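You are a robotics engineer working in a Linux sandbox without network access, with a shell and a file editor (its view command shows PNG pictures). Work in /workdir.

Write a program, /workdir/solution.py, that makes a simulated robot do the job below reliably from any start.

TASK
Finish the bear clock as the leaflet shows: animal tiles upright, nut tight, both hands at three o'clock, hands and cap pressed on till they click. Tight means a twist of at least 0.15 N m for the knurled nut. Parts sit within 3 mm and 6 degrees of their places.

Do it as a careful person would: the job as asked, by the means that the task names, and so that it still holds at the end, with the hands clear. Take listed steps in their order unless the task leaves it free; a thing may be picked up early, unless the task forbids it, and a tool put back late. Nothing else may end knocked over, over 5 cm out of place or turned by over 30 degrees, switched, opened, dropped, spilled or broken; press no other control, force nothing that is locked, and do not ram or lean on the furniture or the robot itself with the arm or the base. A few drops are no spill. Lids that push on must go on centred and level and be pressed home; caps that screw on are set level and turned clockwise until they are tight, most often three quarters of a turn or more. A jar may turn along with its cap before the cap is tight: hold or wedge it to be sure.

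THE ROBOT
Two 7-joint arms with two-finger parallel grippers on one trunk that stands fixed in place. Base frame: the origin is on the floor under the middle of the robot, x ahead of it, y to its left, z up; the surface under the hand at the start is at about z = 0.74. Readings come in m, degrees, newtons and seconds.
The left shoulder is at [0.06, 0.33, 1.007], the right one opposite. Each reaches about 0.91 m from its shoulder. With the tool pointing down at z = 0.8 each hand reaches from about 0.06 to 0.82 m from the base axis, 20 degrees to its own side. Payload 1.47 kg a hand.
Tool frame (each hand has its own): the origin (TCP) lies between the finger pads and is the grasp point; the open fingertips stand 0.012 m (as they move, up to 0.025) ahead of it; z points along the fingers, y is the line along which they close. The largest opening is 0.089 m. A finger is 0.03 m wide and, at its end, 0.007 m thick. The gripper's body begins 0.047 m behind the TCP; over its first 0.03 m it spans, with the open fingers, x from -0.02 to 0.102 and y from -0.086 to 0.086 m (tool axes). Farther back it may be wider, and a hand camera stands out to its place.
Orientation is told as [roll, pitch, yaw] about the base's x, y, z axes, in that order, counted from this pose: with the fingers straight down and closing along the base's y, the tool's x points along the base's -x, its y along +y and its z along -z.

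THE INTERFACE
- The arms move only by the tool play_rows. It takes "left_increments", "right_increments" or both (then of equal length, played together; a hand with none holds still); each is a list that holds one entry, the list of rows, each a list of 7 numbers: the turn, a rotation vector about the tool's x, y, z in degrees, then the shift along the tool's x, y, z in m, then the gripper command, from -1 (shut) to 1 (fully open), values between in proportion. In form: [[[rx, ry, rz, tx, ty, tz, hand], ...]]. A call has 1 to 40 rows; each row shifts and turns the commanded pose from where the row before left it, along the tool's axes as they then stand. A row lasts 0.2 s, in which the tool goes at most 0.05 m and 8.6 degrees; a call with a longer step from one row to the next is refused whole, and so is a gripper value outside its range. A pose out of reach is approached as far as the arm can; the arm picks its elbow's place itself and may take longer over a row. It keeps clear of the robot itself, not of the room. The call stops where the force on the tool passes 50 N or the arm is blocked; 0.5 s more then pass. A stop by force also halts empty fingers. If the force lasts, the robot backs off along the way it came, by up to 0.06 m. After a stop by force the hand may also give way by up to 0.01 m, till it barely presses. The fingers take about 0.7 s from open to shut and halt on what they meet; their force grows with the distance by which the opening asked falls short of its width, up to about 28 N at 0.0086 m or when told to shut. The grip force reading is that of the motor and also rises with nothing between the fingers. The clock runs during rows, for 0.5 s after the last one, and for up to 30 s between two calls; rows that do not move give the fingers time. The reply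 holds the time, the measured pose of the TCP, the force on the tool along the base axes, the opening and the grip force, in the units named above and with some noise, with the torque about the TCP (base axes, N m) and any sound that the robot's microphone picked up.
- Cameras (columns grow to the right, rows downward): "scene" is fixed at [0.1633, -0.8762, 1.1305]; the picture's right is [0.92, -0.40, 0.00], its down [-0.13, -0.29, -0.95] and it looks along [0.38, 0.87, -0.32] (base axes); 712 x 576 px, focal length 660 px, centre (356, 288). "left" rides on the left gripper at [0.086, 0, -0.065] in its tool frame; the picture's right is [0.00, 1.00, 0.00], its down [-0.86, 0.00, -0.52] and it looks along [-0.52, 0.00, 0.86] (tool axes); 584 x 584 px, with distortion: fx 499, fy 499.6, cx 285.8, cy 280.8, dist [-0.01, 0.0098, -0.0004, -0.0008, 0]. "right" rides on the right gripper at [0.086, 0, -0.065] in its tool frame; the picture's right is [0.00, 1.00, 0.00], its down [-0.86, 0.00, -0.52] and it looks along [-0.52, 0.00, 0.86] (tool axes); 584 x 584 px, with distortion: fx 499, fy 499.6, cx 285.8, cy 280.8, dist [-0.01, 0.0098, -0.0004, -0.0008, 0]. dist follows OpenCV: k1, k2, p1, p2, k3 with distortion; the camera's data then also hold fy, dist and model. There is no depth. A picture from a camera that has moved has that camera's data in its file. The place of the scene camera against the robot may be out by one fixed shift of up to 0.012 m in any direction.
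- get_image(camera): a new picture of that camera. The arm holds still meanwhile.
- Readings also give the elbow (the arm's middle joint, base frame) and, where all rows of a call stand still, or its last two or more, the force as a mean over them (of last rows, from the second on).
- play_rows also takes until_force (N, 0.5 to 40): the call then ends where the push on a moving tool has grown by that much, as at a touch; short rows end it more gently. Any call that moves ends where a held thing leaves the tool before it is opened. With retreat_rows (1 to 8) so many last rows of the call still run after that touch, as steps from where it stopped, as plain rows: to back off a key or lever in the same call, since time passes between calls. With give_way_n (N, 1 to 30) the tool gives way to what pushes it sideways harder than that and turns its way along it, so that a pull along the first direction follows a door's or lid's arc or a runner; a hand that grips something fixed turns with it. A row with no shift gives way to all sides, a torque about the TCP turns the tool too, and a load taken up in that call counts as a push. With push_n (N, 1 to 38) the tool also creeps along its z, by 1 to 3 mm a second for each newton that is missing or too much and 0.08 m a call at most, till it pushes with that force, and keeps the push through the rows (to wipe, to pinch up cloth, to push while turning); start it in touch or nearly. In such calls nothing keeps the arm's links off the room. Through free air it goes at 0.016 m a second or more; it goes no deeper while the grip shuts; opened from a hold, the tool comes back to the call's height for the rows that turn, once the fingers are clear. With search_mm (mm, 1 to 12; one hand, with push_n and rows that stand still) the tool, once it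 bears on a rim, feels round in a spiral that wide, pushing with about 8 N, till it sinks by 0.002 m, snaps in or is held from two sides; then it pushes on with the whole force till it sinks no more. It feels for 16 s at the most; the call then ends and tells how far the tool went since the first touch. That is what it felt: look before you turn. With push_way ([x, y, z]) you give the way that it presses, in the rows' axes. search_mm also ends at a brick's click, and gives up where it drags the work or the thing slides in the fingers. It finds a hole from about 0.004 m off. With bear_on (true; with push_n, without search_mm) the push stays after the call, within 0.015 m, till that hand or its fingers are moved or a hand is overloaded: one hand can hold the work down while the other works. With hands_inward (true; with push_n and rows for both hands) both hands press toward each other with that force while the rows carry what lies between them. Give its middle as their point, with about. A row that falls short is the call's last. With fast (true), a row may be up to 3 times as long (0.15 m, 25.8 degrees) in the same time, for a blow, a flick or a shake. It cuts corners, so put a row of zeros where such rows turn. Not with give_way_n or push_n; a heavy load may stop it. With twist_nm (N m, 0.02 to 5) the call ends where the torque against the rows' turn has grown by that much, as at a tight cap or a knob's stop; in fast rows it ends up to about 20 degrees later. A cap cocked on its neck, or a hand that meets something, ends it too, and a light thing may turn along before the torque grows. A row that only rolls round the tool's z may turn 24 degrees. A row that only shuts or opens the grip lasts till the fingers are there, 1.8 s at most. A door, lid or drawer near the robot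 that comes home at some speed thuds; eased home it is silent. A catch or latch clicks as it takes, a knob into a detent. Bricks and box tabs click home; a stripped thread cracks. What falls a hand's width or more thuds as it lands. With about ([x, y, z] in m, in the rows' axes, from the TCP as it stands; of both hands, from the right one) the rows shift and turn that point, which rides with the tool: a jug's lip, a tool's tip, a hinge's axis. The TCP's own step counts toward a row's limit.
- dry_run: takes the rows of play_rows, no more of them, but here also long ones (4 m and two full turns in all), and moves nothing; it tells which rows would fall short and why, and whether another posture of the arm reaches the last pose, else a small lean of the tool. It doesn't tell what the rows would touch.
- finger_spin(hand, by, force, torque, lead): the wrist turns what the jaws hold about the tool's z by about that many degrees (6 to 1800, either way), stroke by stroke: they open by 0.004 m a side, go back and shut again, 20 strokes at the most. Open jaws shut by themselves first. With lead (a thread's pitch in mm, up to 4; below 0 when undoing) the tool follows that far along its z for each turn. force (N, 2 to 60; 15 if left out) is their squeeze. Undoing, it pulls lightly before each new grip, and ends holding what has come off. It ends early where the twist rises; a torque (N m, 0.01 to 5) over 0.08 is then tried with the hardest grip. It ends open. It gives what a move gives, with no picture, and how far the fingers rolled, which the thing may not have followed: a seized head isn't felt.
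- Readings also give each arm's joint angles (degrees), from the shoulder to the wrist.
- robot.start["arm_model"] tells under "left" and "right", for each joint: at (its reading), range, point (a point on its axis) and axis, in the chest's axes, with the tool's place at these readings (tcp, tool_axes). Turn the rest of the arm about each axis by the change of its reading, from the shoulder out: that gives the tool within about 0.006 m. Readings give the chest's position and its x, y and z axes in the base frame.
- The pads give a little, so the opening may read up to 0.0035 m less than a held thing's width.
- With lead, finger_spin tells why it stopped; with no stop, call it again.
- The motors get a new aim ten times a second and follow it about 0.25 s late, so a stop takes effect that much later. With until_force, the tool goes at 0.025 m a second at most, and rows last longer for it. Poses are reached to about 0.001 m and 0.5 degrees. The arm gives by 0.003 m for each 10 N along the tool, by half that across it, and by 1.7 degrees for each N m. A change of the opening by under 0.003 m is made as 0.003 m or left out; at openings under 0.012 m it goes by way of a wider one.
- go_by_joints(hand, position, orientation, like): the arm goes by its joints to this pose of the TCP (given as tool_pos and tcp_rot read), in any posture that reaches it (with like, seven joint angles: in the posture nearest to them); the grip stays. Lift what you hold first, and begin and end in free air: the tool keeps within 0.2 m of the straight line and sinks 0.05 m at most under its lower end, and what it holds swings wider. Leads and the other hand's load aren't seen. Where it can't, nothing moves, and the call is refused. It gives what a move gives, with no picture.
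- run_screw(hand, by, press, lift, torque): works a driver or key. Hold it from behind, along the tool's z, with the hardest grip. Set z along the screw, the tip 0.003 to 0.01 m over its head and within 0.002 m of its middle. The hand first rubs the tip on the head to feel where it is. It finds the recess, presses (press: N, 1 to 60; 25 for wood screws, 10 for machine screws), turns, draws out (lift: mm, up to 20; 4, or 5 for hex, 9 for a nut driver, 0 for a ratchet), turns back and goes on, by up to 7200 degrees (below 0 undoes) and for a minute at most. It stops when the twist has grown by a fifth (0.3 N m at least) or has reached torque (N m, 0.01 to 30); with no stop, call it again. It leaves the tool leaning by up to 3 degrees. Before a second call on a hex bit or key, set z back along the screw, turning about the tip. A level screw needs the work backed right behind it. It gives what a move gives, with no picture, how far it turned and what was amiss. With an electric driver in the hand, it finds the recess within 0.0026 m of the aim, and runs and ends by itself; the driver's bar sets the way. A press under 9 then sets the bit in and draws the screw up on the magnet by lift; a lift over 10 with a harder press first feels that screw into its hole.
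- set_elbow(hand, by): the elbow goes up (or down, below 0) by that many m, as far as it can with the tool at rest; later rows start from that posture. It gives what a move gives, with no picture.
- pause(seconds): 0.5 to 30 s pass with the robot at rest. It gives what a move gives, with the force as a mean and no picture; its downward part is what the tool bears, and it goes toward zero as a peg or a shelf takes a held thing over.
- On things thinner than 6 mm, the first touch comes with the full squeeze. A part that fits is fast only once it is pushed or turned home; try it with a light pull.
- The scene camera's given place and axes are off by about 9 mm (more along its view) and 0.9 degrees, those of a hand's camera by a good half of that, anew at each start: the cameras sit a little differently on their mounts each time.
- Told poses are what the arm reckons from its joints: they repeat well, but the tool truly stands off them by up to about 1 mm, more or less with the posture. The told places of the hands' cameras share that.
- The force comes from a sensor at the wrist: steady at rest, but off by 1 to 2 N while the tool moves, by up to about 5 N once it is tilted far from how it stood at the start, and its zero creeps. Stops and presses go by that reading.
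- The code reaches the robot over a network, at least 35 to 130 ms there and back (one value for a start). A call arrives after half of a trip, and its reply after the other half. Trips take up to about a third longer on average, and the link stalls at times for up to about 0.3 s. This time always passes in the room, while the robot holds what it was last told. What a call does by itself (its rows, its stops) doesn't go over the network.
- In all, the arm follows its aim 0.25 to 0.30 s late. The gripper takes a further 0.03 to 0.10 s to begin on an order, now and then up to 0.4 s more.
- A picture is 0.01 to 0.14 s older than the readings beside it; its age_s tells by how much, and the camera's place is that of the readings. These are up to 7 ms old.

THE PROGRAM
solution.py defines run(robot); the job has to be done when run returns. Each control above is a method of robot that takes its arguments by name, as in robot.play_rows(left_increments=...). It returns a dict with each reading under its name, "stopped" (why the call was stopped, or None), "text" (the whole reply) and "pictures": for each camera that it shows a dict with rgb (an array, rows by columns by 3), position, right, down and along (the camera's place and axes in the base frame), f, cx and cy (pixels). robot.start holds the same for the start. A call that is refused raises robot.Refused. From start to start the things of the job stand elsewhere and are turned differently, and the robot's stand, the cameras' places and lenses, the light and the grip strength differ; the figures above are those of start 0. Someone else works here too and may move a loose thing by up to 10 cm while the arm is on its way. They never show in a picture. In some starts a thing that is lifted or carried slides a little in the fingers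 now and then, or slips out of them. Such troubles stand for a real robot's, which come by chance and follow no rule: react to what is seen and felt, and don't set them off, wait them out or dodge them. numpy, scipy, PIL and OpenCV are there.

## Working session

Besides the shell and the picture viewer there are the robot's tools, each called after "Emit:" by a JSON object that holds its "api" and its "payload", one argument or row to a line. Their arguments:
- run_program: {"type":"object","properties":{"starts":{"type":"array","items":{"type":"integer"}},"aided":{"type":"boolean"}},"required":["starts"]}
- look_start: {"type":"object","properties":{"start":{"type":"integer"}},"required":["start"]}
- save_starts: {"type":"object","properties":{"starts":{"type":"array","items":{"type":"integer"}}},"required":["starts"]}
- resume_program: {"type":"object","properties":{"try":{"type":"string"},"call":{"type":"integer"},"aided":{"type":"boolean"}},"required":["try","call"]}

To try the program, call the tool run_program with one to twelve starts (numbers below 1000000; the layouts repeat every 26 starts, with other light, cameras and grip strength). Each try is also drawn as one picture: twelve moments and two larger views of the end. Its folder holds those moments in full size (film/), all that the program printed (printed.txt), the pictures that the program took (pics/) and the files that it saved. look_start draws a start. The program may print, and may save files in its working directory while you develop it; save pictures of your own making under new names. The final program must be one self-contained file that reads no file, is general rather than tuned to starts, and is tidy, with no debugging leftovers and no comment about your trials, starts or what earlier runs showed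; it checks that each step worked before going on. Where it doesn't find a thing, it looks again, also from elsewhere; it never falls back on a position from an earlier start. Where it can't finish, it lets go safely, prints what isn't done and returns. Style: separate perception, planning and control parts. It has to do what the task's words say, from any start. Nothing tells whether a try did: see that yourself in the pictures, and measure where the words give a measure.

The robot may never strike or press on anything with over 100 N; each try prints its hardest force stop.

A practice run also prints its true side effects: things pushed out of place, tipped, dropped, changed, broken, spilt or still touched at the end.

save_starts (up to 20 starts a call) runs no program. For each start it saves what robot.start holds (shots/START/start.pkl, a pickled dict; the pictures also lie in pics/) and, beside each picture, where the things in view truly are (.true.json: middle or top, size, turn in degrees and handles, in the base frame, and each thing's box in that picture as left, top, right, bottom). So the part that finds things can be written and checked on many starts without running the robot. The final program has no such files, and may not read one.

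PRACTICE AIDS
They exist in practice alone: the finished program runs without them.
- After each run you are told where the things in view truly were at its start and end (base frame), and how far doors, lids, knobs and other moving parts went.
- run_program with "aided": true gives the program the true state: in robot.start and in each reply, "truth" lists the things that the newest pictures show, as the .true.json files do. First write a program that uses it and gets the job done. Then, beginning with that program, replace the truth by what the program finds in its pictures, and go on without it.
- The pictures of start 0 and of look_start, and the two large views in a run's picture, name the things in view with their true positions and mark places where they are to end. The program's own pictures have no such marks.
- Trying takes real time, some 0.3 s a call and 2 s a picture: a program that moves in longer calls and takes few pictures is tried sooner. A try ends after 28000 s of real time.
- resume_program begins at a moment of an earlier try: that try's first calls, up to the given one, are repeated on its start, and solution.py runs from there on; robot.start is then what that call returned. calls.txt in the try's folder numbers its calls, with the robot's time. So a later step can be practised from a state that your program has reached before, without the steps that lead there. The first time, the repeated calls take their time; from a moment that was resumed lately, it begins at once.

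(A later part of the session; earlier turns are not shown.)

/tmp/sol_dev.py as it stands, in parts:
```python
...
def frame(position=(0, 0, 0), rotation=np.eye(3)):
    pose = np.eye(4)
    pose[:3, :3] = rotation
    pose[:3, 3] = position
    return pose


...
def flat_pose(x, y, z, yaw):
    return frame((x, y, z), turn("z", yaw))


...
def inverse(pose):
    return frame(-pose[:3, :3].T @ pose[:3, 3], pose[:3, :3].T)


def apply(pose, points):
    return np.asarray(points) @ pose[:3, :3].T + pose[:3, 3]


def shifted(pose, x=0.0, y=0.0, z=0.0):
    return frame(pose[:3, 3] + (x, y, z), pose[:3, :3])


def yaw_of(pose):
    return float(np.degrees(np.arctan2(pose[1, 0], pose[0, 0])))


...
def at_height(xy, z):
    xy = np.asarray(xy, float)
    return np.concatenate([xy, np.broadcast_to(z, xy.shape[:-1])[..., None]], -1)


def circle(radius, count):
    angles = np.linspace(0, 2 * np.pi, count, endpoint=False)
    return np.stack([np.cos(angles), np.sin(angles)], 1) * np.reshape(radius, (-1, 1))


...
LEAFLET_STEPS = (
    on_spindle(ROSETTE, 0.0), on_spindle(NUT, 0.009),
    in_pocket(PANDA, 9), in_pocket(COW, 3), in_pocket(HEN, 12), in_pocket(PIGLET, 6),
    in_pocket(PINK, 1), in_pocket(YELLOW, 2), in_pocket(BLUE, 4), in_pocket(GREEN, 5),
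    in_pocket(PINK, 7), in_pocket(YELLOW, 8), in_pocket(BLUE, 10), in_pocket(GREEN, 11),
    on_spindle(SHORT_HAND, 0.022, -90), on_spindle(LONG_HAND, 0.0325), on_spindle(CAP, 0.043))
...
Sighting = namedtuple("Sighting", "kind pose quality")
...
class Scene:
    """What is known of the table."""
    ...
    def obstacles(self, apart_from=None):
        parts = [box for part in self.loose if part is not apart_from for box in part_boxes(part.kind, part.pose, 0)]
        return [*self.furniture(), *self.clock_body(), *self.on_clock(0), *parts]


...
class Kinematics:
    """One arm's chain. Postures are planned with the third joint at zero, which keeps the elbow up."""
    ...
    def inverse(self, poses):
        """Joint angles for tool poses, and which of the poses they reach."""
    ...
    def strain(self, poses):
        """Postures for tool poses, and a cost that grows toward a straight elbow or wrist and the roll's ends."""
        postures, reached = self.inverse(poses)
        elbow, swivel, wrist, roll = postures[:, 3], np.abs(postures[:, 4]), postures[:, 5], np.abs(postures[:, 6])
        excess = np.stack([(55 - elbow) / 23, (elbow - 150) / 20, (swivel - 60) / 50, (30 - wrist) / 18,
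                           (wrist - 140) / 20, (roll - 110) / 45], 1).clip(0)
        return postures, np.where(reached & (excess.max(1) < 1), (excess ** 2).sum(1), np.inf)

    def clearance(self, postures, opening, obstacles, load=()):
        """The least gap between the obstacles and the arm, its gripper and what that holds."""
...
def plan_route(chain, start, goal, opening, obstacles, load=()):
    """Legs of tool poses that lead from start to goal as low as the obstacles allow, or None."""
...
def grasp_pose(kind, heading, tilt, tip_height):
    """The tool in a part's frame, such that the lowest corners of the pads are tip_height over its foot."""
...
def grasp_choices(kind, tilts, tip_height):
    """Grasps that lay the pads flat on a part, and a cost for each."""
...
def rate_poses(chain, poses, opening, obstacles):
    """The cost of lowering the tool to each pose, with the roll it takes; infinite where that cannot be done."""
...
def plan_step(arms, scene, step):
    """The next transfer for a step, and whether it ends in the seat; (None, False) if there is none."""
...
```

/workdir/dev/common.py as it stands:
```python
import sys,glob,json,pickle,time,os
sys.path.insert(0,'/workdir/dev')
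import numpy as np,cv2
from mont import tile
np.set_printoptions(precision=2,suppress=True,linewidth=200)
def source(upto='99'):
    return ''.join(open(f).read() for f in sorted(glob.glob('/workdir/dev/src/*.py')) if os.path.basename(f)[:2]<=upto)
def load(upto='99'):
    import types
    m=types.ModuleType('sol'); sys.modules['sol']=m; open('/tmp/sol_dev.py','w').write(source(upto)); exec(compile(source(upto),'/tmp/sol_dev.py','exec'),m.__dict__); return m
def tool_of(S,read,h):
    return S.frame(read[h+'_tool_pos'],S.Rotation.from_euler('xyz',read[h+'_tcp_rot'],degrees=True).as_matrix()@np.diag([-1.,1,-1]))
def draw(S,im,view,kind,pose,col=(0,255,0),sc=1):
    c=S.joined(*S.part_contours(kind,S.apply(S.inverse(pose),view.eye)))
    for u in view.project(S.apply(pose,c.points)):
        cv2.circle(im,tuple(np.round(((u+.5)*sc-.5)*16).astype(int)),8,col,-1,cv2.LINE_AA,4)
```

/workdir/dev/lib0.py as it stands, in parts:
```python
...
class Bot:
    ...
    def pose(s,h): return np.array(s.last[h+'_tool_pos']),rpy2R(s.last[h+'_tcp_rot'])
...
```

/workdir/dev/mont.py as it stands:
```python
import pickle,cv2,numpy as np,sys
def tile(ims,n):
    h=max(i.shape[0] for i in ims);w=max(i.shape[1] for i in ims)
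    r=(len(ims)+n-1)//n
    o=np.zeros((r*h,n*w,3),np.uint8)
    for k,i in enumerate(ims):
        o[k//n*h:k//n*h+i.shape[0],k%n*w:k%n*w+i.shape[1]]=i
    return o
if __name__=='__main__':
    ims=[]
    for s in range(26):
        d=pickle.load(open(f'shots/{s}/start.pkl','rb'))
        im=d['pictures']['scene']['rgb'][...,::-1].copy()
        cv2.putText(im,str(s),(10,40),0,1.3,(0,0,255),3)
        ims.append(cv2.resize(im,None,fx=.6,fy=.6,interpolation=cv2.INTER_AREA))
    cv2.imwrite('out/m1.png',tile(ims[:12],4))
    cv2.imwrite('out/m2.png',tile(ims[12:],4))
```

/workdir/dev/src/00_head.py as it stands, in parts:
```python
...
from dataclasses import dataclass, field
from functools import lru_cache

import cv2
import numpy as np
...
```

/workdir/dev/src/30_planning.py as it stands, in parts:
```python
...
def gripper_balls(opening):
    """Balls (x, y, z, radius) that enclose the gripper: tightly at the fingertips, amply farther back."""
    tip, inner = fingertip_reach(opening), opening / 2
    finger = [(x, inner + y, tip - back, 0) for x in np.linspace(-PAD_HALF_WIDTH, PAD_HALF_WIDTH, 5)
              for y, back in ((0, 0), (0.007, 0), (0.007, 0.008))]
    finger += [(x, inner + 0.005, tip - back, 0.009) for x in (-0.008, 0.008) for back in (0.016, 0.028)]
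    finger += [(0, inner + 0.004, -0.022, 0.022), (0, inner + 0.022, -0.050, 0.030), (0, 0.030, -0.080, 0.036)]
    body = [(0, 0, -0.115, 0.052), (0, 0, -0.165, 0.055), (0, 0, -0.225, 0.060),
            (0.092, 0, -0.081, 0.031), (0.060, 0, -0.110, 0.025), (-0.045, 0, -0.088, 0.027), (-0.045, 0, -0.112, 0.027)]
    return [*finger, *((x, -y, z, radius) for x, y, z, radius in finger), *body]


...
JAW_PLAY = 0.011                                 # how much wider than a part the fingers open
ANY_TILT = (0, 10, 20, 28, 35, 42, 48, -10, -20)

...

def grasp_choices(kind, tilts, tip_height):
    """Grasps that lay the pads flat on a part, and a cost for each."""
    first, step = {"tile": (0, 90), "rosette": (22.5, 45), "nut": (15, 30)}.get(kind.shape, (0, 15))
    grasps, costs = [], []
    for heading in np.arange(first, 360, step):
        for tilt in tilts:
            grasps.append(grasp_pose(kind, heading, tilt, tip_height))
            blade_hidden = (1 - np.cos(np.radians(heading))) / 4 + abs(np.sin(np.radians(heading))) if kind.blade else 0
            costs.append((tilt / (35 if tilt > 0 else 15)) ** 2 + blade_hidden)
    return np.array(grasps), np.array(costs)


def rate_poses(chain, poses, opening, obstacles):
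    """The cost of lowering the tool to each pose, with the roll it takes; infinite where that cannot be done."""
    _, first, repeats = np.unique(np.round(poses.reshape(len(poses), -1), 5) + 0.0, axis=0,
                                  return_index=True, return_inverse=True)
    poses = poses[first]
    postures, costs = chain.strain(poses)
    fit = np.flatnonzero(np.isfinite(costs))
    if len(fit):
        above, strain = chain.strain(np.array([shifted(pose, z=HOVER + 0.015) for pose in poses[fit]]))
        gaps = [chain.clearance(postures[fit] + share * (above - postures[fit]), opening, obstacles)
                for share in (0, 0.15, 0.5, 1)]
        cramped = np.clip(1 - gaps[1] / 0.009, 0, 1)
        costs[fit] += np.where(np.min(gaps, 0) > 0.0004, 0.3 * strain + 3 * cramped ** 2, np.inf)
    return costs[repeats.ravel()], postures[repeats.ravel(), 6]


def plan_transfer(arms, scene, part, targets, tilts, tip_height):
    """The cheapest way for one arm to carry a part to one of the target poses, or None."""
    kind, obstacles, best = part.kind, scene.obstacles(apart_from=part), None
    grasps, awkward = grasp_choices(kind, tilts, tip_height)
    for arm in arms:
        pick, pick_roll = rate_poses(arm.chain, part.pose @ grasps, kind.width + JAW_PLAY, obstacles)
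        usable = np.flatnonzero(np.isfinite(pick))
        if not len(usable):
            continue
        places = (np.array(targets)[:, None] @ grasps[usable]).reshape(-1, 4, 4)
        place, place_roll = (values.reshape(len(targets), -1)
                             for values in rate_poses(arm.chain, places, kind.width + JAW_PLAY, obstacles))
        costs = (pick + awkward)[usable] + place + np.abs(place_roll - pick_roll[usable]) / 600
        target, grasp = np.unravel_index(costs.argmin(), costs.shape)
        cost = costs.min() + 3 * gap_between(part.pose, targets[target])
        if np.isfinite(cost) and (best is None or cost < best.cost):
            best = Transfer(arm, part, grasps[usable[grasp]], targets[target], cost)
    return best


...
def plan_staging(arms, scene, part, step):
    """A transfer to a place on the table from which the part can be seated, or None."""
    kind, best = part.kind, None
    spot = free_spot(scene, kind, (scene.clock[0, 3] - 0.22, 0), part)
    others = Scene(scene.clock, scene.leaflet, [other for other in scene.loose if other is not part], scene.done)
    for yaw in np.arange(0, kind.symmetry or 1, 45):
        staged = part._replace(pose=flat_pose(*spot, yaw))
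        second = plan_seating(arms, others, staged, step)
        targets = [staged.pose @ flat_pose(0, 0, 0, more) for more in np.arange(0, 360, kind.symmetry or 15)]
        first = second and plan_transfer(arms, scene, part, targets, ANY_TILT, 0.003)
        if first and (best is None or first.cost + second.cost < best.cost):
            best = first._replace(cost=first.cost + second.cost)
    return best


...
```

View /workdir/out/a.png

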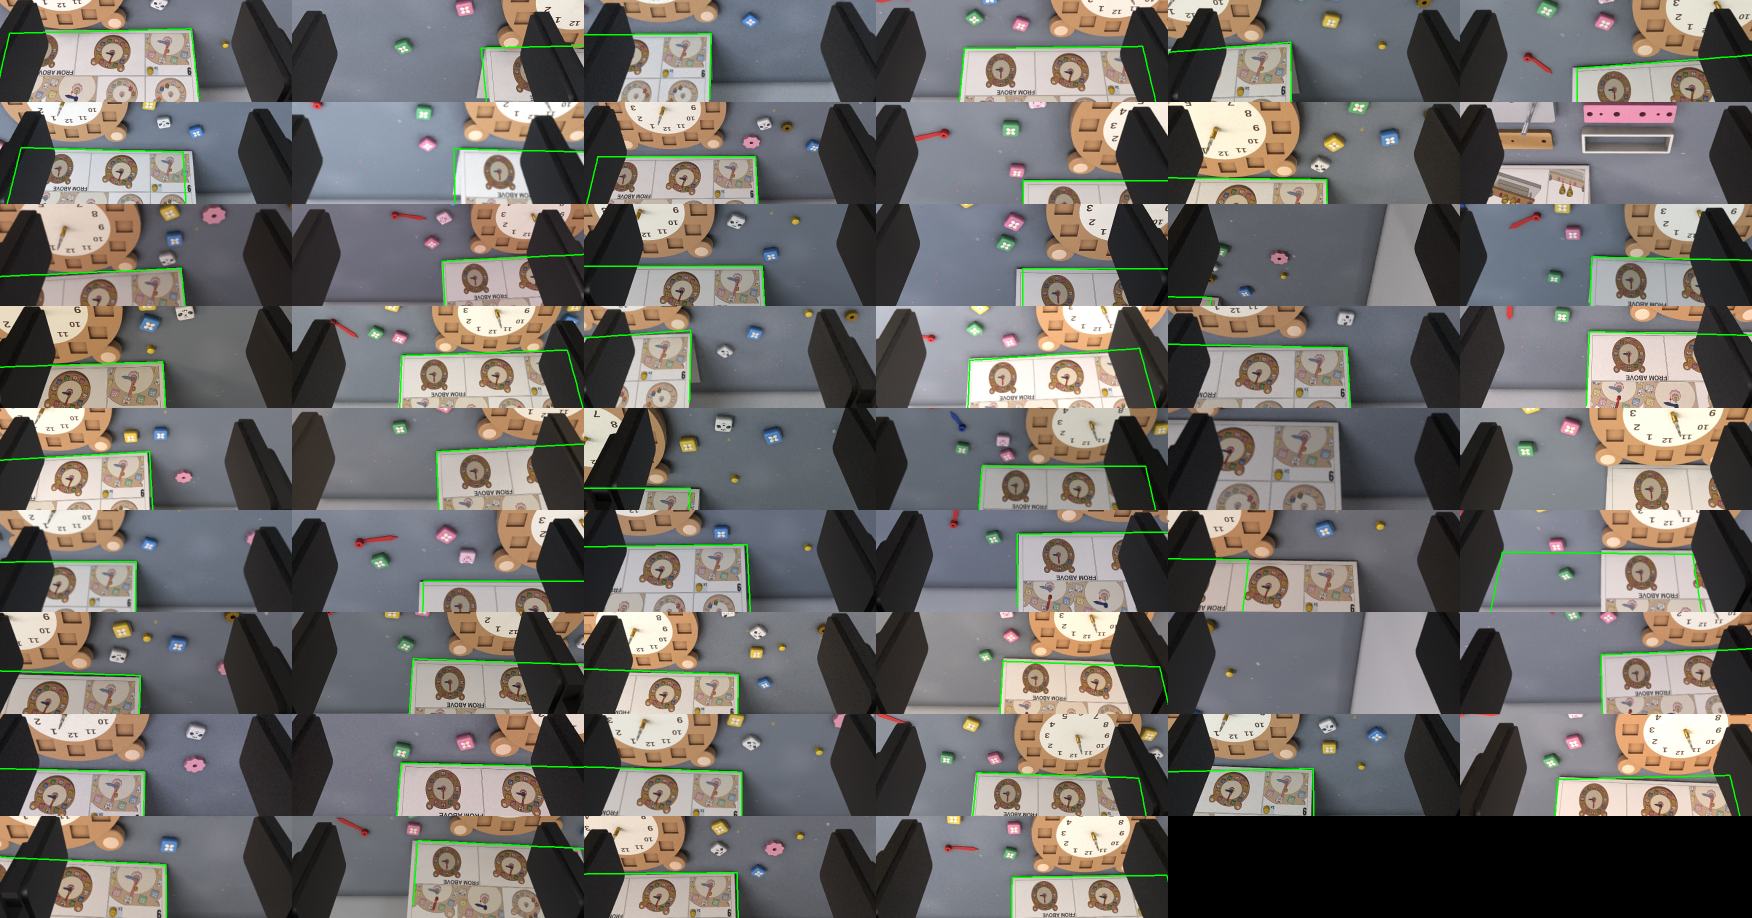

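```bash
cd /workdir; cat > dev/t13.py <<'E'
from common import *
S=load('30')
SC=pickle.load(open('out/scenes.pkl','rb'))
class A: pass
def hd(T): 
    return round(np.degrees(np.arctan2(-T[0,1]*-1,-T[1,1]))) , round(np.degrees(np.arcsin(T[2,0])))
for s in (range(26) if len(sys.argv)<2 else map(int,sys.argv[1:])):
    d=SC[s]; arms=[]
    for h in('left','right'):
        a=A(); a.name=h; a.chain=S.Kinematics(d['model'][h],S.frame(d['chest'][0],np.array(d['chest'][1]).T)); arms.append(a)
    L=d['leaflet'] if s not in(14,17) else d['clock']@S.flat_pose(.185,.07,-.03,0)
    sc=S.Scene(d['clock'],L,[S.Sighting(getattr(S,n),p,1) for n,p in d['parts']])
    out=[];t=time.time()
    for st in S.LEAFLET_STEPS:
        if not any(p.kind is st.kind for p in sc.loose): continue
        txt=st.kind.name[:4]+':'
        for k in range(3):
            plan,final=S.plan_step(arms,sc,st)
            if plan is None: txt+='FAIL%s'%[p.pose[:2,3] for p in sc.loose if p.kind is st.kind]; sc.loose.remove([p for p in sc.loose if p.kind is st.kind][0]) if 0 else 0; break
            txt+=f'{plan.arm.name[0]}{hd(plan.grasp)[1]}'+(f'({plan.cost:.1f})' if plan.cost>2.5 else '')
            sc.loose=[p for p in sc.loose if p is not plan.part]
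            load_=S.apply(S.inverse(plan.grasp),S.at_height(S.circle(st.kind.radius,8),0))
            r=S.plan_route(plan.arm.chain,S.shifted(plan.part.pose@plan.grasp,z=S.HOVER),S.shifted(plan.target@plan.grasp,z=.055 if final and st.kind.shape!='tile' else .02),st.kind.width,sc.obstacles(),load_)
            if r is None: txt+='NOROUTE'
            if final: sc.done.append(st); break
            sc.loose.append(plan.part._replace(pose=plan.target)); txt+='>'
        out.append(txt)
    print(s,f'{time.time()-t:.0f}s',' '.join(out),flush=True)
E
python dev/t13.py
```

```text
0 3s rose:r10 knur:FAIL[array([0.69, 0.4 ])] pand:l0 cow :r10 hen :l20 pigl:r0 pink:r10 yell:r0 blue:r0 gree:l0 pink:r0 yell:l0 blue:l0 gree:l10 shor:r0 long:r0 cap:l20(2.9)>l0
1 2s rose:l10 pand:l0 cow :l0 hen :l0 pigl:l0 pink:l0 yell:l0 blue:r0 gree:r0 pink:r0 yell:l0 blue:l0 gree:l0 shor:r0 long:r0 cap:l0
2 4s rose:l10 knur:FAIL[array([0.68, 0.48])] pand:l0 cow :l0 hen :l10 pigl:r0 pink:l10 yell:r10 blue:l0 gree:r0 pink:r0 yell:l0 blue:l0 gree:l10 shor:r0 long:r10(2.6)>l0 cap:l20(2.8)>l0
3 2s rose:l10 knur:FAIL[array([0.58, 0.27])] pand:l0 cow :r0 hen :r10 pigl:r0 pink:r0 yell:r0 blue:r0 gree:r20 pink:r0 yell:l0 blue:l0 gree:l10 shor:r0 long:r0 cap:l0
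4 4s rose:l20 knur:FAIL[array([0.77, 0.39])] pand:l0 cow :l0 hen :l20 pigl:r0 pink:l20 yell:r20 blue:l0 gree:l0 pink:l0 yell:l0 blue:r28(3.3)>l0 gree:l28 shor:l0 long:r0>l0 cap:l0
5 7s rose:l10 knur:FAIL[array([0.68, 0.42])] pand:l20 cow :r0 hen :r0>l20 pigl:r10 pink:r28 yell:r10 blue:r0 gree:r0 pink:l0 yell:l0 blue:l0 gree:l10 shor:r0(2.6)>l0 long:r28(4.1)>l0
6 6s rose:l10 knur:FAIL[array([0.65, 0.52])] pand:l10 cow :r0 hen :l20 pigl:r0 pink:l20 yell:l20 blue:l0 gree:l20 pink:l0 yell:l0 blue:l42(3.5) gree:l10 shor:r0>l0 long:r0>l0
7 2s rose:l10 knur:FAIL[array([0.73, 0.41])] pand:l0 cow :r0 hen :l28 pigl:r0 pink:r10 yell:r10 blue:r0 gree:r0 pink:l0 yell:l0 blue:l28 gree:l20 shor:r0 long:r0 cap:l0>r0
8 7s rose:l10 knur:FAIL[array([0.78, 0.28])] pand:l0 cow :l20 hen :r0(3.0)>l28 pigl:r0 pink:l28 yell:r20 blue:r10 gree:l0 pink:FAIL[array([ 0.91, -0.23])] yell:l0 blue:l10 gree:l20 shor:r0>l0 long:r0>l0 cap:l0
9 2s rose:l10 knur:FAIL[array([0.58, 0.35])] pand:l0 cow :r0 hen :r10 pigl:r0 pink:r0 yell:r0 blue:r0 gree:l0 pink:r0 yell:l10 blue:l0 gree:r10 shor:r0 long:r0 cap:l0
10 8s rose:r10 knur:FAIL[array([0.75, 0.53])] pand:l35(4.2)>l0 cow :r0 hen :l10 pigl:r0 pink:l10 yell:r10 blue:r0 gree:r10 pink:l0 yell:l0 blue:l10 gree:l10 shor:r0>l0 long:r0>l0 cap:l0
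11 2s rose:l10 knur:FAIL[array([0.55, 0.51])] pand:l0 cow :r0 hen :r10 pigl:l0 pink:r0 yell:r0 blue:l0 gree:r0 pink:l0 yell:l0 blue:l0 gree:l0 shor:r0 long:r0 cap:l0
12 2s rose:l35(2.7) knur:FAIL[array([0.61, 0.51])] pand:l0 cow :l0 hen :l10 pigl:r0 pink:l10 yell:r0 blue:r0 gree:r0 pink:r0 yell:l0 blue:l0 gree:l0 shor:r0 long:r0
13 2s rose:r10 knur:FAIL[array([0.69, 0.37])] pand:l0 cow :r0 hen :r20 pigl:r0 pink:r20 yell:r10 blue:r20 gree:r0 pink:r0 yell:r0 blue:r10 gree:l28 shor:r0 long:r0 cap:l20>r0
14 2s rose:l10 knur:FAIL[array([0.7 , 0.28])] pand:l0 cow :r0 hen :r0 pigl:r0 pink:r0 yell:r0 blue:r0 gree:l10 pink:l0 yell:l0 blue:r10 gree:l10 shor:r0 long:r0 cap:l0
15 2s rose:l10 knur:FAIL[array([0.6 , 0.44])] pand:l0 cow :r0 hen :l10 pigl:r10(2.8) pink:r10 yell:r0 blue:r0 gree:l0 pink:l10 yell:l0 blue:l0 gree:l0 shor:r0 long:r0 cap:l0
16 3s rose:r10 knur:FAIL[array([0.63, 0.47])] pand:l0 cow :l0 hen :l0 pigl:r0 pink:l10 yell:r0 blue:r0 gree:l0 pink:r20 yell:l0 blue:l0 gree:l0 shor:r0 long:r0 cap:l10(2.6)>r0
17 2s rose:l10 knur:FAIL[array([0.56, 0.28])] pand:l0 cow :r0 hen :r10 pigl:r0 pink:r0 yell:r10 blue:l0 gree:r0 pink:r0 yell:l0 blue:r35 gree:r10 shor:r0 long:r0 cap:l0
18 4s rose:l10 knur:FAIL[array([0.65, 0.34])] pand:l10>r0 cow :r0 hen :l28 pigl:r0 pink:r10 yell:r0 blue:r10 gree:l0 pink:l0 yell:l0 blue:l0 gree:l20 shor:r0 long:r0 cap:l0
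19 4s rose:r10 knur:FAIL[array([0.71, 0.33])] pand:l0 cow :r10 hen :r0(2.8)>r20 pigl:r0 pink:r10 yell:r0 blue:r0 gree:r10 pink:r0 yell:r20 blue:l10 gree:FAIL[array([0.91, 0.21])] shor:r0 long:r0 cap:l10>r0
20 2s rose:l10 knur:FAIL[array([0.54, 0.32])] pand:l0 cow :r0 hen :r10 pigl:r0 pink:r0 yell:r0 blue:r0 gree:l0 pink:l0 yell:l0 blue:l28 gree:r10(3.2) shor:r0 long:r0 cap:l0
21 2s rose:l20 knur:FAIL[array([0.49, 0.42])] pand:l0 cow :r0 hen :r28 pigl:r0 pink:r10 yell:r0 blue:r0 gree:r10 pink:l0 yell:l0 blue:l0 gree:l10 shor:l0 long:r0
22 6s rose:l10 knur:FAIL[array([0.63, 0.37])] pand:l10 cow :r0 hen :r0(2.7)>l28 pigl:r0 pink:r20 yell:r10 blue:r10 gree:l0 pink:l0 yell:l0 blue:l10 gree:l20 shor:l0 long:r0>l0
23 2s rose:l10 knur:FAIL[array([0.83, 0.38])] pand:l0 cow :r0 hen :r20 pigl:r0 pink:r20 yell:r10 blue:r0 gree:r0 pink:l20 yell:l0 blue:l10 gree:l20 shor:r0 long:r0 cap:l28(2.9)>r0
24 2s rose:r10 knur:FAIL[array([0.51, 0.23])] pand:l0 cow :r0 hen :r0 pigl:r0 pink:r0 yell:r0 blue:r0 gree:l0 pink:l0 yell:r0 blue:l0 gree:l10 shor:r0 long:r0 cap:l0
25 4s rose:l10 knur:FAIL[array([0.65, 0.43])] pand:l10 cow :r10 hen :l28 pigl:r0 pink:r20 yell:r10 blue:r0 gree:r0 pink:l0 yell:l0 blue:l28 gree:l20 shor:r0 long:r0>l0 cap:l0
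```

```bash
cd /workdir; cat > dev/t14.py <<'E'
from common import *
S=load('30')
SC=pickle.load(open('out/scenes.pkl','rb'))
def mk(s):
    d=SC[s]; ch={h:S.Kinematics(d['model'][h],S.frame(d['chest'][0],np.array(d['chest'][1]).T)) for h in('left','right')}
    return S.Scene(d['clock'],d['leaflet'],[S.Sighting(getattr(S,n),p,1) for n,p in d['parts']]),ch
sc,ch=mk(0); sc.done.append(S.LEAFLET_STEPS[0])
nut=[p for p in sc.loose if p.kind is S.NUT][0]
g,_=S.grasp_choices(S.NUT,(0,),.003)
print(S.rate_poses(ch['left'],nut.pose@g,.035,sc.obstacles(nut))[0])
print(S.rate_poses(ch['left'],sc.clock@S.LEAFLET_STEPS[1].seat@g,.035,sc.obstacles(nut))[0])
print([ (p.kind.name,p.pose[:2,3]) for p in sc.loose if p.kind is S.NUT])
for s,h in((8,'right'),(19,'left')):
    sc,ch=mk(s); p=[p for p in sc.loose if p.pose[0,3]>.9][0]; print(p.pose[:2,3],S.yaw_of(p.pose),sc.leaflet[:2,3])
    for tilt in(35,42,48,55,60):
        G=np.array([S.flat_pose(*p.pose[:3,3],0)@S.grasp_pose(p.kind,hd,tilt,.003) for hd in range(-50,51,10)])
        q,c=ch[h].strain(G); print(tilt,c,(ch[h].clearance(q,.04,sc.obstacles(p))*1e3).round()); print('   ',q[:,3].round(),q[:,4].round(),q[:,5].round())
E
python dev/t14.py
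```

```text
[0.   0.   0.   0.   0.03 0.86  inf 1.21 0.12 0.   0.   0.  ]
[inf inf inf inf inf inf inf inf inf inf inf inf]
[('knurled nut', array([0.69, 0.4 ]))]
[ 0.91 -0.23] 78.0 [0.86 0.06]
35 [inf inf inf inf inf inf inf inf inf inf inf] [  52.   -3.  -28.  -39.  -38.   11.   -1. -158.  -53.  -33.  -15.]
    [27. 40. 47. 51. 25. 32. 25. 25. 53. 49. 43.] [-33. -32. -30. -26. -16.  -8.   3.  12.  23.  29.  32.] [67. 55. 45. 37. 40. 33. 36. 44. 35. 42. 51.]
42 [ inf  inf  inf  inf 0.87 0.75 0.8  0.73  inf  inf  inf] [-133.  -39.  -20.   -4.    0.    4.    4.    4.  -27.   11.  -44.]
    [25. 47. 51. 25. 34. 41. 42. 38. 25. 33. 49.] [-39. -43. -42. -34. -28. -15.   7.  25.  31.  41.  43.] [70. 50. 38. 37. 26. 19. 17. 23. 35. 39. 45.]
48 [ inf  inf  inf 0.8  0.74  inf  inf 1.   0.58  inf  inf] [ -33.  -47. -178.   -8.    1.    4.    4.    4.    4.  -67.   16.]
    [42. 49. 25. 34. 44. 49. 51. 46. 39. 25. 43.] [-50. -53. -43. -50. -47. -31.  17.  44.  50.  46.  53.] [60. 47. 47. 29. 17.  8.  5. 13. 24. 40. 43.]
55 [ inf  inf  inf 0.45 1.08  inf  inf  inf 0.56 0.85  inf] [-63.  -9. -27.  -9.   1.  -8.   2.   3.   3.   3. -33.]
    [45. 29. 25. 42. 46. 52. 57. 46. 44. 34. 53.] [-59. -62. -61. -71. -75.  56. -27.  75.  73.  66.  67.] [60. 50. 40. 25. 14. -9. -9.  9. 21. 34. 41.]
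60 [ inf  inf  inf 0.55 1.43  inf  inf  inf 0.75 0.67  inf] [ -77. -193.  -18.  -10.    1.    3.    3.    3.    3.    3.    7.]
    [25. 25. 30. 44. 46. 47. 55. 45. 46. 38. 25.] [-63. -62. -74. -86. -95.  56. -24.  98.  90.  79.  69.] [ 64.  54.  39.  26.  14. -15. -15.  10.  21.  33.  47.]
[0.91 0.21] -148.0 [ 0.88 -0.08]
35 [inf inf inf inf inf inf inf inf inf inf inf] [ -19.  -35.   12.   11.   -6.  -46.  -30.  -38.  -26.    3. -263.]
    [44. 49. 50. 29. 25. 25. 25. 51. 46. 39. 25.] [ 32.  28.  23.  13.   2.  -9. -18. -27. -31. -33. -32.] [50. 41. 33. 35. 36. 38. 40. 38. 47. 57. 82.]
42 [ inf  inf  inf 0.71 0.81 0.73 0.97  inf  inf  inf  inf] [ -47.   11.   -3.    4.    4.    4.    4.    0.    5.  -37. -273.]
    [50. 49. 25. 39. 43. 41. 33. 25. 48. 46. 25.] [ 43.  41.  30.  23.   4. -18. -29. -35. -43. -43. -38.] [44. 32. 33. 22. 17. 19. 28. 38. 39. 51. 77.]
48 [ inf  inf 0.57 1.12  inf  inf 0.66 0.98  inf  inf  inf] [ 14. -26.   4.   4.   4.   4.   4.   4.   9. -48. -23.]
    [26. 25. 41. 47. 52. 48. 43. 32. 25. 48. 40.] [ 50.  47.  50.  42.  10. -35. -49. -49. -49. -52. -50.] [46. 37. 23. 12.  5.  9. 19. 31. 43. 49. 62.]
55 [ inf 0.67 0.64  inf  inf  inf 0.93 0.46  inf  inf  inf] [-201.    3.    3.    3.    3.   -8.    3.    3.  -78.  -34. -276.]
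    [25. 37. 45. 46. 55. 54. 46. 41. 25. 25. 25.] [ 54.  68.  74.  74. -28.  52. -75. -70. -59. -60. -53.] [ 49.  32.  19.   8.  -8. -10.  15.  27.  43.  53.  71.]
60 [ inf 0.58 0.86  inf  inf  inf 1.24 0.52  inf  inf  inf] [-115.    3.    3.    3.   -0.    0.   -7.   -6.   -5.    9. -100.]
    [25. 40. 46. 44. 57. 47. 46. 43. 25. 26. 25.] [ 66.  81.  91.  99. -12.  58. -94. -85. -71. -68. -62.] [ 47.  31.  20.   8. -15. -16.  16.  27.  41.  52.  66.]
```

```bash
cd /workdir; python - <<'E'
p='dev/src/30_planning.py'; s=open(p).read()
s=s.replace('''    finger += [(0, inner + 0.004, -0.022, 0.022), (0, inner + 0.022, -0.050, 0.030), (0, 0.030, -0.080, 0.036)]
''','''    finger += [(x, inner + 0.012, -0.023, 0.014) for x in (-0.007, 0.007)]
    finger += [(0, inner + 0.024, -0.050, 0.028), (0, 0.030, -0.080, 0.034)]
''')
a=s.index("def grasp_choices"); b=s.index("def rate_poses")
s=s[:a]+'''def grasp_choices(kind, tilts, tip_height, skews):
    """Grasps on a part, and a cost for each. With no skew the pads lie flat on it."""
    first, step = {"tile": (0, 90), "rosette": (22.5, 45), "nut": (15, 30)}.get(kind.shape, (0, 15))
    grasps, costs = [], []
    for heading, skew, tilt in product(np.arange(first, 360, step), skews, tilts):
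        grasps.append(grasp_pose(kind, heading + skew, tilt, tip_height))
        blade_hidden = (1 - np.cos(np.radians(heading))) / 4 + abs(np.sin(np.radians(heading))) if kind.blade else 0
        costs.append((tilt / (35 if tilt > 0 else 15)) ** 2 + abs(skew) / 10 + blade_hidden)
    return np.array(grasps), np.array(costs)


def jaw_opening(kind, grasp):
    """How wide the fingers open for a grasp."""
    across = np.abs(grasp[:2, 1]).sum() if kind.shape == "tile" else 1.0
    return kind.width * (0.3 + 0.7 * across) + JAW_PLAY


'''+s[b:]
s=s.replace("def plan_transfer(arms, scene, part, targets, tilts, tip_height):","def plan_transfer(arms, scene, part, targets, tilts, tip_height, skews=(0,)):")
s=s.replace('''    grasps, awkward = grasp_choices(kind, tilts, tip_height)
''','''    grasps, awkward = grasp_choices(kind, tilts, tip_height, skews)
    opening = max(jaw_opening(kind, grasp) for grasp in grasps)
''')
s=s.replace("part.pose @ grasps, kind.width + JAW_PLAY, obstacles)","part.pose @ grasps, opening, obstacles)").replace("rate_poses(arm.chain, places, kind.width + JAW_PLAY, obstacles)","rate_poses(arm.chain, places, opening, obstacles)")
s=s.replace('''        first = second and plan_transfer(arms, scene, part, targets, ANY_TILT, 0.003)
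''','''        first = second and (plan_transfer(arms, scene, part, targets, ANY_TILT, 0.003)
                            or plan_transfer(arms, scene, part, targets, ANY_TILT, 0.003, range(-36, 37, 6)))
''')
s=s.replace("ANY_TILT = (0, 10, 20, 28, 35, 42, 48, -10, -20)","ANY_TILT = (0, 10, 20, 27, 33, 38, 42, 46, 52, -10, -20)")
open(p,'w').write(s)
p='dev/src/00_head.py'; s=open(p).read()
s=s.replace("from functools import lru_cache\n","from functools import lru_cache\nfrom itertools import product\n")
open(p,'w').write(s)
E
python dev/t13.py | sed -e 's/ [a-z ]\{4\}:[lr]\(0\|10\|20\)\b\( \|$\)/ /g' -e 's/ [a-z ]\{4\}:[lr]\(0\|10\|20\)\b\( \|$\)/ /g' -e 's/ [a-z ]\{4\}:[lr]\(0\|10\|20\)\b\( \|$\)/ /g'
```

```text
0 3s yell:r0 long:r0 cap:l20(2.9)>l0
1 2s blue:r0 cap:l0
2 4s yell:r10 long:r10(2.6)>l0 cap:l20(2.8)>l0
3 2s yell:r0 long:r0 cap:l0
4 4s yell:r20 blue:r27(3.4)>l0 gree:l27 long:r0>l0 cap:l0
5 8s hen :r0>l20 pink:r27 shor:r0(2.6)>l0 long:r27(4.2)>l0
6 7s yell:l20 blue:l42(3.5) shor:r0>l0 long:r0>l0
7 2s hen :l27 blue:l27 cap:l0>r0
8 8s knur:l10>l0 hen :r0(2.9)>l27 pink:l27 pink:r42(6.1)>l0 shor:r0>l0 long:r0>l0 cap:l0
9 2s yell:r0 long:r0 cap:l0
10 9s pand:l33(4.3)>l0 pink:l0 shor:r0>l0 long:r0>l0 cap:l0
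11 2s yell:r0 long:r0 cap:l0
12 2s rose:l38(2.6) blue:r0 
13 3s knur:l0>r0 gree:r0 gree:l33 cap:l20>r0
14 2s yell:r0 long:r0 cap:l0
15 2s pigl:r10(2.8) gree:l0 cap:l0
16 2s yell:r0 long:r0 cap:l10(2.6)>r0
17 2s yell:r10 blue:r38 cap:l0
18 4s pand:l10>r0 hen :l27 blue:l0 cap:l0
19 5s knur:l0>r0 hen :r0(2.8)>r20 blue:l10 gree:l52(7.7)>r20 cap:l10>r0
20 2s yell:r0 blue:l27 gree:r10(3.2) cap:l0
21 2s hen :r27 blue:l0 
22 5s hen :r27(3.4) blue:l10 long:r0>l0
23 3s knur:l20(2.8)>r0 gree:r0 gree:l27 cap:l27(2.9)>r0
24 3s yell:r0 long:r0 cap:l0
25 5s hen :l27 blue:l27 long:r0>l0 cap:l0
```

```bash
cd /workdir; python - <<'E'
import sys; sys.path.insert(0,'dev')
from common import *
SC=pickle.load(open('out/scenes.pkl','rb'))
for s in range(26):
    d=pickle.load(open(f'shots/{s}/start.pkl','rb'))
    print(s,'wall',round(SC[s]['clock'][1,3]+.64,2),*[f"{np.array(d[h+'_tool_pos'])} {np.round(d[h+'_tcp_rot'][2])} el{d[h+'_elbow'][1]:.2f} j3 {d[h+'_joint angles'][2]:.0f} j7 {d[h+'_joint angles'][6]:.0f} |" for h in('left','right')])
print(d['arm_model']['left']['range'])
E
tail -30 runs/008_start0/printed.txt | cut -c1-300; ls runs/008_start0; cat runs/008_start0/log.txt | cut -c1-330
```

```text
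0 wall 0.65 [0.43 0.17 1.07] 0.0 el0.36 j3 -14 j7 -153 | [ 0.45 -0.24  1.01] 0.0 el-0.50 j3 -62 j7 -136 |
1 wall 0.75 [0.39 0.25 1.09] 0.0 el0.52 j3 -44 j7 -134 | [ 0.38 -0.08  1.06] 0.0 el-0.35 j3 -5 j7 -141 |
2 wall 0.71 [0.46 0.28 1.02] 0.0 el0.44 j3 -51 j7 -154 | [ 0.45 -0.13  1.  ] 0.0 el-0.33 j3 -13 j7 -150 |
3 wall 0.59 [0.37 0.12 1.1 ] 0.0 el0.39 j3 -22 j7 -139 | [ 0.43 -0.23  1.05] 0.0 el-0.51 j3 -56 j7 -134 |
4 wall 0.75 [0.4  0.24 1.1 ] 0.0 el0.44 j3 -33 j7 -148 | [ 0.45 -0.11  1.  ] 0.0 el-0.32 j3 -1 j7 -151 |
5 wall 0.71 [0.45 0.21 0.99] 0.0 el0.43 j3 -55 j7 -145 | [ 0.45 -0.67  1.04] 0.0 el-0.38 j3 -15 j7 137 |
6 wall 0.74 [0.43 0.25 1.02] 0.0 el0.37 j3 -18 j7 -161 | [ 0.38 -0.11  1.1 ] -0.0 el-0.37 j3 -13 j7 -141 |
7 wall 0.61 [0.45 0.12 1.04] 0.0 el0.33 j3 -12 j7 -150 | [ 0.49 -0.22  1.  ] -0.0 el-0.46 j3 -71 j7 -140 |
8 wall 0.72 [0.26 0.55 1.06] 0.0 el0.24 j3 -2 j7 134 | [ 0.45 -0.12  1.04] 0.0 el-0.33 j3 -14 j7 -150 |
9 wall 0.6 [0.44 0.13 0.99] 0.0 el0.33 j3 -15 j7 -150 | [ 0.35 -0.17  1.09] 0.0 el-0.44 j3 -25 j7 -138 |
10 wall 0.72 [0.45 0.26 1.07] 0.0 el0.43 j3 -46 j7 -154 | [ 0.38 -0.11  1.08] 0.0 el-0.37 j3 -11 j7 -142 |
11 wall 0.7 [0.42 0.19 1.04] -0.0 el0.37 j3 -15 j7 -154 | [ 0.45 -0.12  1.05] 0.0 el-0.33 j3 -14 j7 -150 |
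12 wall 0.71 [0.39 0.25 1.07] -0.0 el0.40 j3 -16 j7 -159 | [ 0.44 -0.16  1.06] 0.0 el-0.41 j3 -51 j7 -140 |
13 wall 0.54 [0.44 0.16 0.99] 0.0 el0.35 j3 -14 j7 -153 | [ 0.39 -0.25  1.08] 0.0 el-0.50 j3 -42 j7 -139 |
14 wall 0.58 [0.57 0.23 1.  ] 0.0 el0.46 j3 -91 j7 -142 | [ 0.44 -0.15  1.01] 0.0 el-0.40 j3 -52 j7 -141 |
15 wall 0.66 [0.4  0.23 1.07] 0.0 el0.39 j3 -16 j7 -157 | [ 0.43 -0.18  1.  ] 0.0 el-0.43 j3 -51 j7 -140 |
16 wall 0.68 [0.4  0.23 1.06] 0.0 el0.39 j3 -16 j7 -157 | [ 0.44 -0.14  1.06] -0.0 el-0.39 j3 -49 j7 -142 |
17 wall 0.59 [0.43 0.16 1.02] 0.0 el0.35 j3 -14 j7 -153 | [ 0.43 -0.17  1.04] 0.0 el-0.42 j3 -49 j7 -140 |
18 wall 0.58 [0.43 0.17 1.01] 0.0 el0.35 j3 -14 j7 -153 | [ 0.41 -0.21  1.05] 0.0 el-0.46 j3 -47 j7 -138 |
19 wall 0.55 [0.38 0.1  1.09] 0.0 el0.36 j3 -6 j7 -142 | [ 0.39 -0.24  1.1 ] -0.0 el-0.49 j3 -41 j7 -139 |
20 wall 0.57 [0.29 0.51 1.  ] 0.0 el0.24 j3 5 j7 140 | [ 0.39 -0.25  1.1 ] 0.0 el-0.50 j3 -41 j7 -139 |
21 wall 0.65 [0.44 0.13 1.02] 0.0 el0.34 j3 -21 j7 -150 | [ 0.48 -0.22  1.  ] 0.0 el-0.48 j3 -69 j7 -138 |
22 wall 0.65 [0.44 0.16 1.05] 0.0 el0.35 j3 -14 j7 -152 | [ 0.37 -0.12  1.08] 0.0 el-0.40 j3 -22 j7 -138 |
23 wall 0.59 [0.45 0.11 1.05] 0.0 el0.32 j3 -4 j7 -150 | [ 0.42 -0.19  1.05] 0.0 el-0.45 j3 -48 j7 -139 |
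24 wall 0.54 [0.46 0.07 1.  ] 0.0 el0.30 j3 6 j7 -147 | [ 0.39 -0.26  1.1 ] 0.0 el-0.50 j3 -40 j7 -139 |
25 wall 0.65 [0.4  0.23 1.08] 0.0 el0.38 j3 -15 j7 -157 | [ 0.36 -0.15  1.1 ] 0.0 el-0.41 j3 -20 j7 -140 |
[[-175.0, 175.0], [-116.0, 118.0], [-175.0, 175.0], [-3.0, 181.0], [-175.0, 175.0], [-95.0, 178.0], [-175.0, 175.0]]
calls.txt
film
film.png
log.txt
pics
pics.pkl
printed.txt
solution.py
grip [0.4089, 0.3066, 0.7661] [0.1, -0.2, -134.6] F [-0.4, 0.1, -0.2] M [-0.01, -0.06, 0.0] w 0.0396 27.4  
lift [0.4084, 0.3058, 0.87] [-0.2, -0.2, -134.1] F [0.0, -0.2, -0.5] M [0.04, 0.01, 0.0] w 0.0396 27.6  
over [0.6333, 0.0086, 0.8481] [0.0, 0.3, -157.6] F [-0.2, -0.2, -0.8] M [0.03, -0.02, 0.0] w 0.0396 28.2  
down 0.7960 [0.6338, 0.0086, 0.7947] [0.3, 0.0, -157.6] F [-0.2, 0.4, -0.7] M [-0.06, -0.02, 0.0] w 0.0396 27.5  
grip [0.6935, 0.4024, 0.767] [0.0, -0.2, -176.8] F [-0.3, 0.1, -0.4] M [-0.01, -0.04, 0.01] w 0.0241 28.0  
lift [0.6929, 0.402, 0.8695] [0.0, 0.0, -176.8] F [0.2, 0.8, -1.1] M [-0.12, 0.04, 0.0] w 0.0241 28.3  
over [0.6333, 0.0079, 0.8502] [0.4, 0.2, 179.9] F [0.2, 0.2, -0.1] M [-0.03, 0.03, 0.0] w 0.0241 27.3  
down 0.8069 [0.6325, 0.0084, 0.8104] [-0.1, -0.2, 179.8] F [-0.2, -0.5, 0.3] M [-0.07, -0.02, 0.01] w 0.023 27.8 stopped in row 15 (left hand): the force on the tool changed by as muc {'stopped in row 15 (left hand)': "the force on the tool changed by as much as was asked; the commanded pose now lies on the row's line, as far al
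spin 55 104.3 [0.6327, 0.0087, 0.8081] [0.7, -0.3, -31.1] F [-0.6, 0.2, -0.2] M [-0.02, -0.08, 0.0] w 0.0353 0.0  {'fingers rolled': 1110.0, 'strokes': 7}
spin 76 182.5 [0.633, 0.0086, 0.8063] [0.2, -0.8, 27.8] F [-0.5, 0.0, -0.2] M [0.02, -0.08, 0.01] w 0.0353 0.0 the twist at the wrist rose to the torque asked for {'fingers rolled': 1033.0, 'strokes': 8}
```

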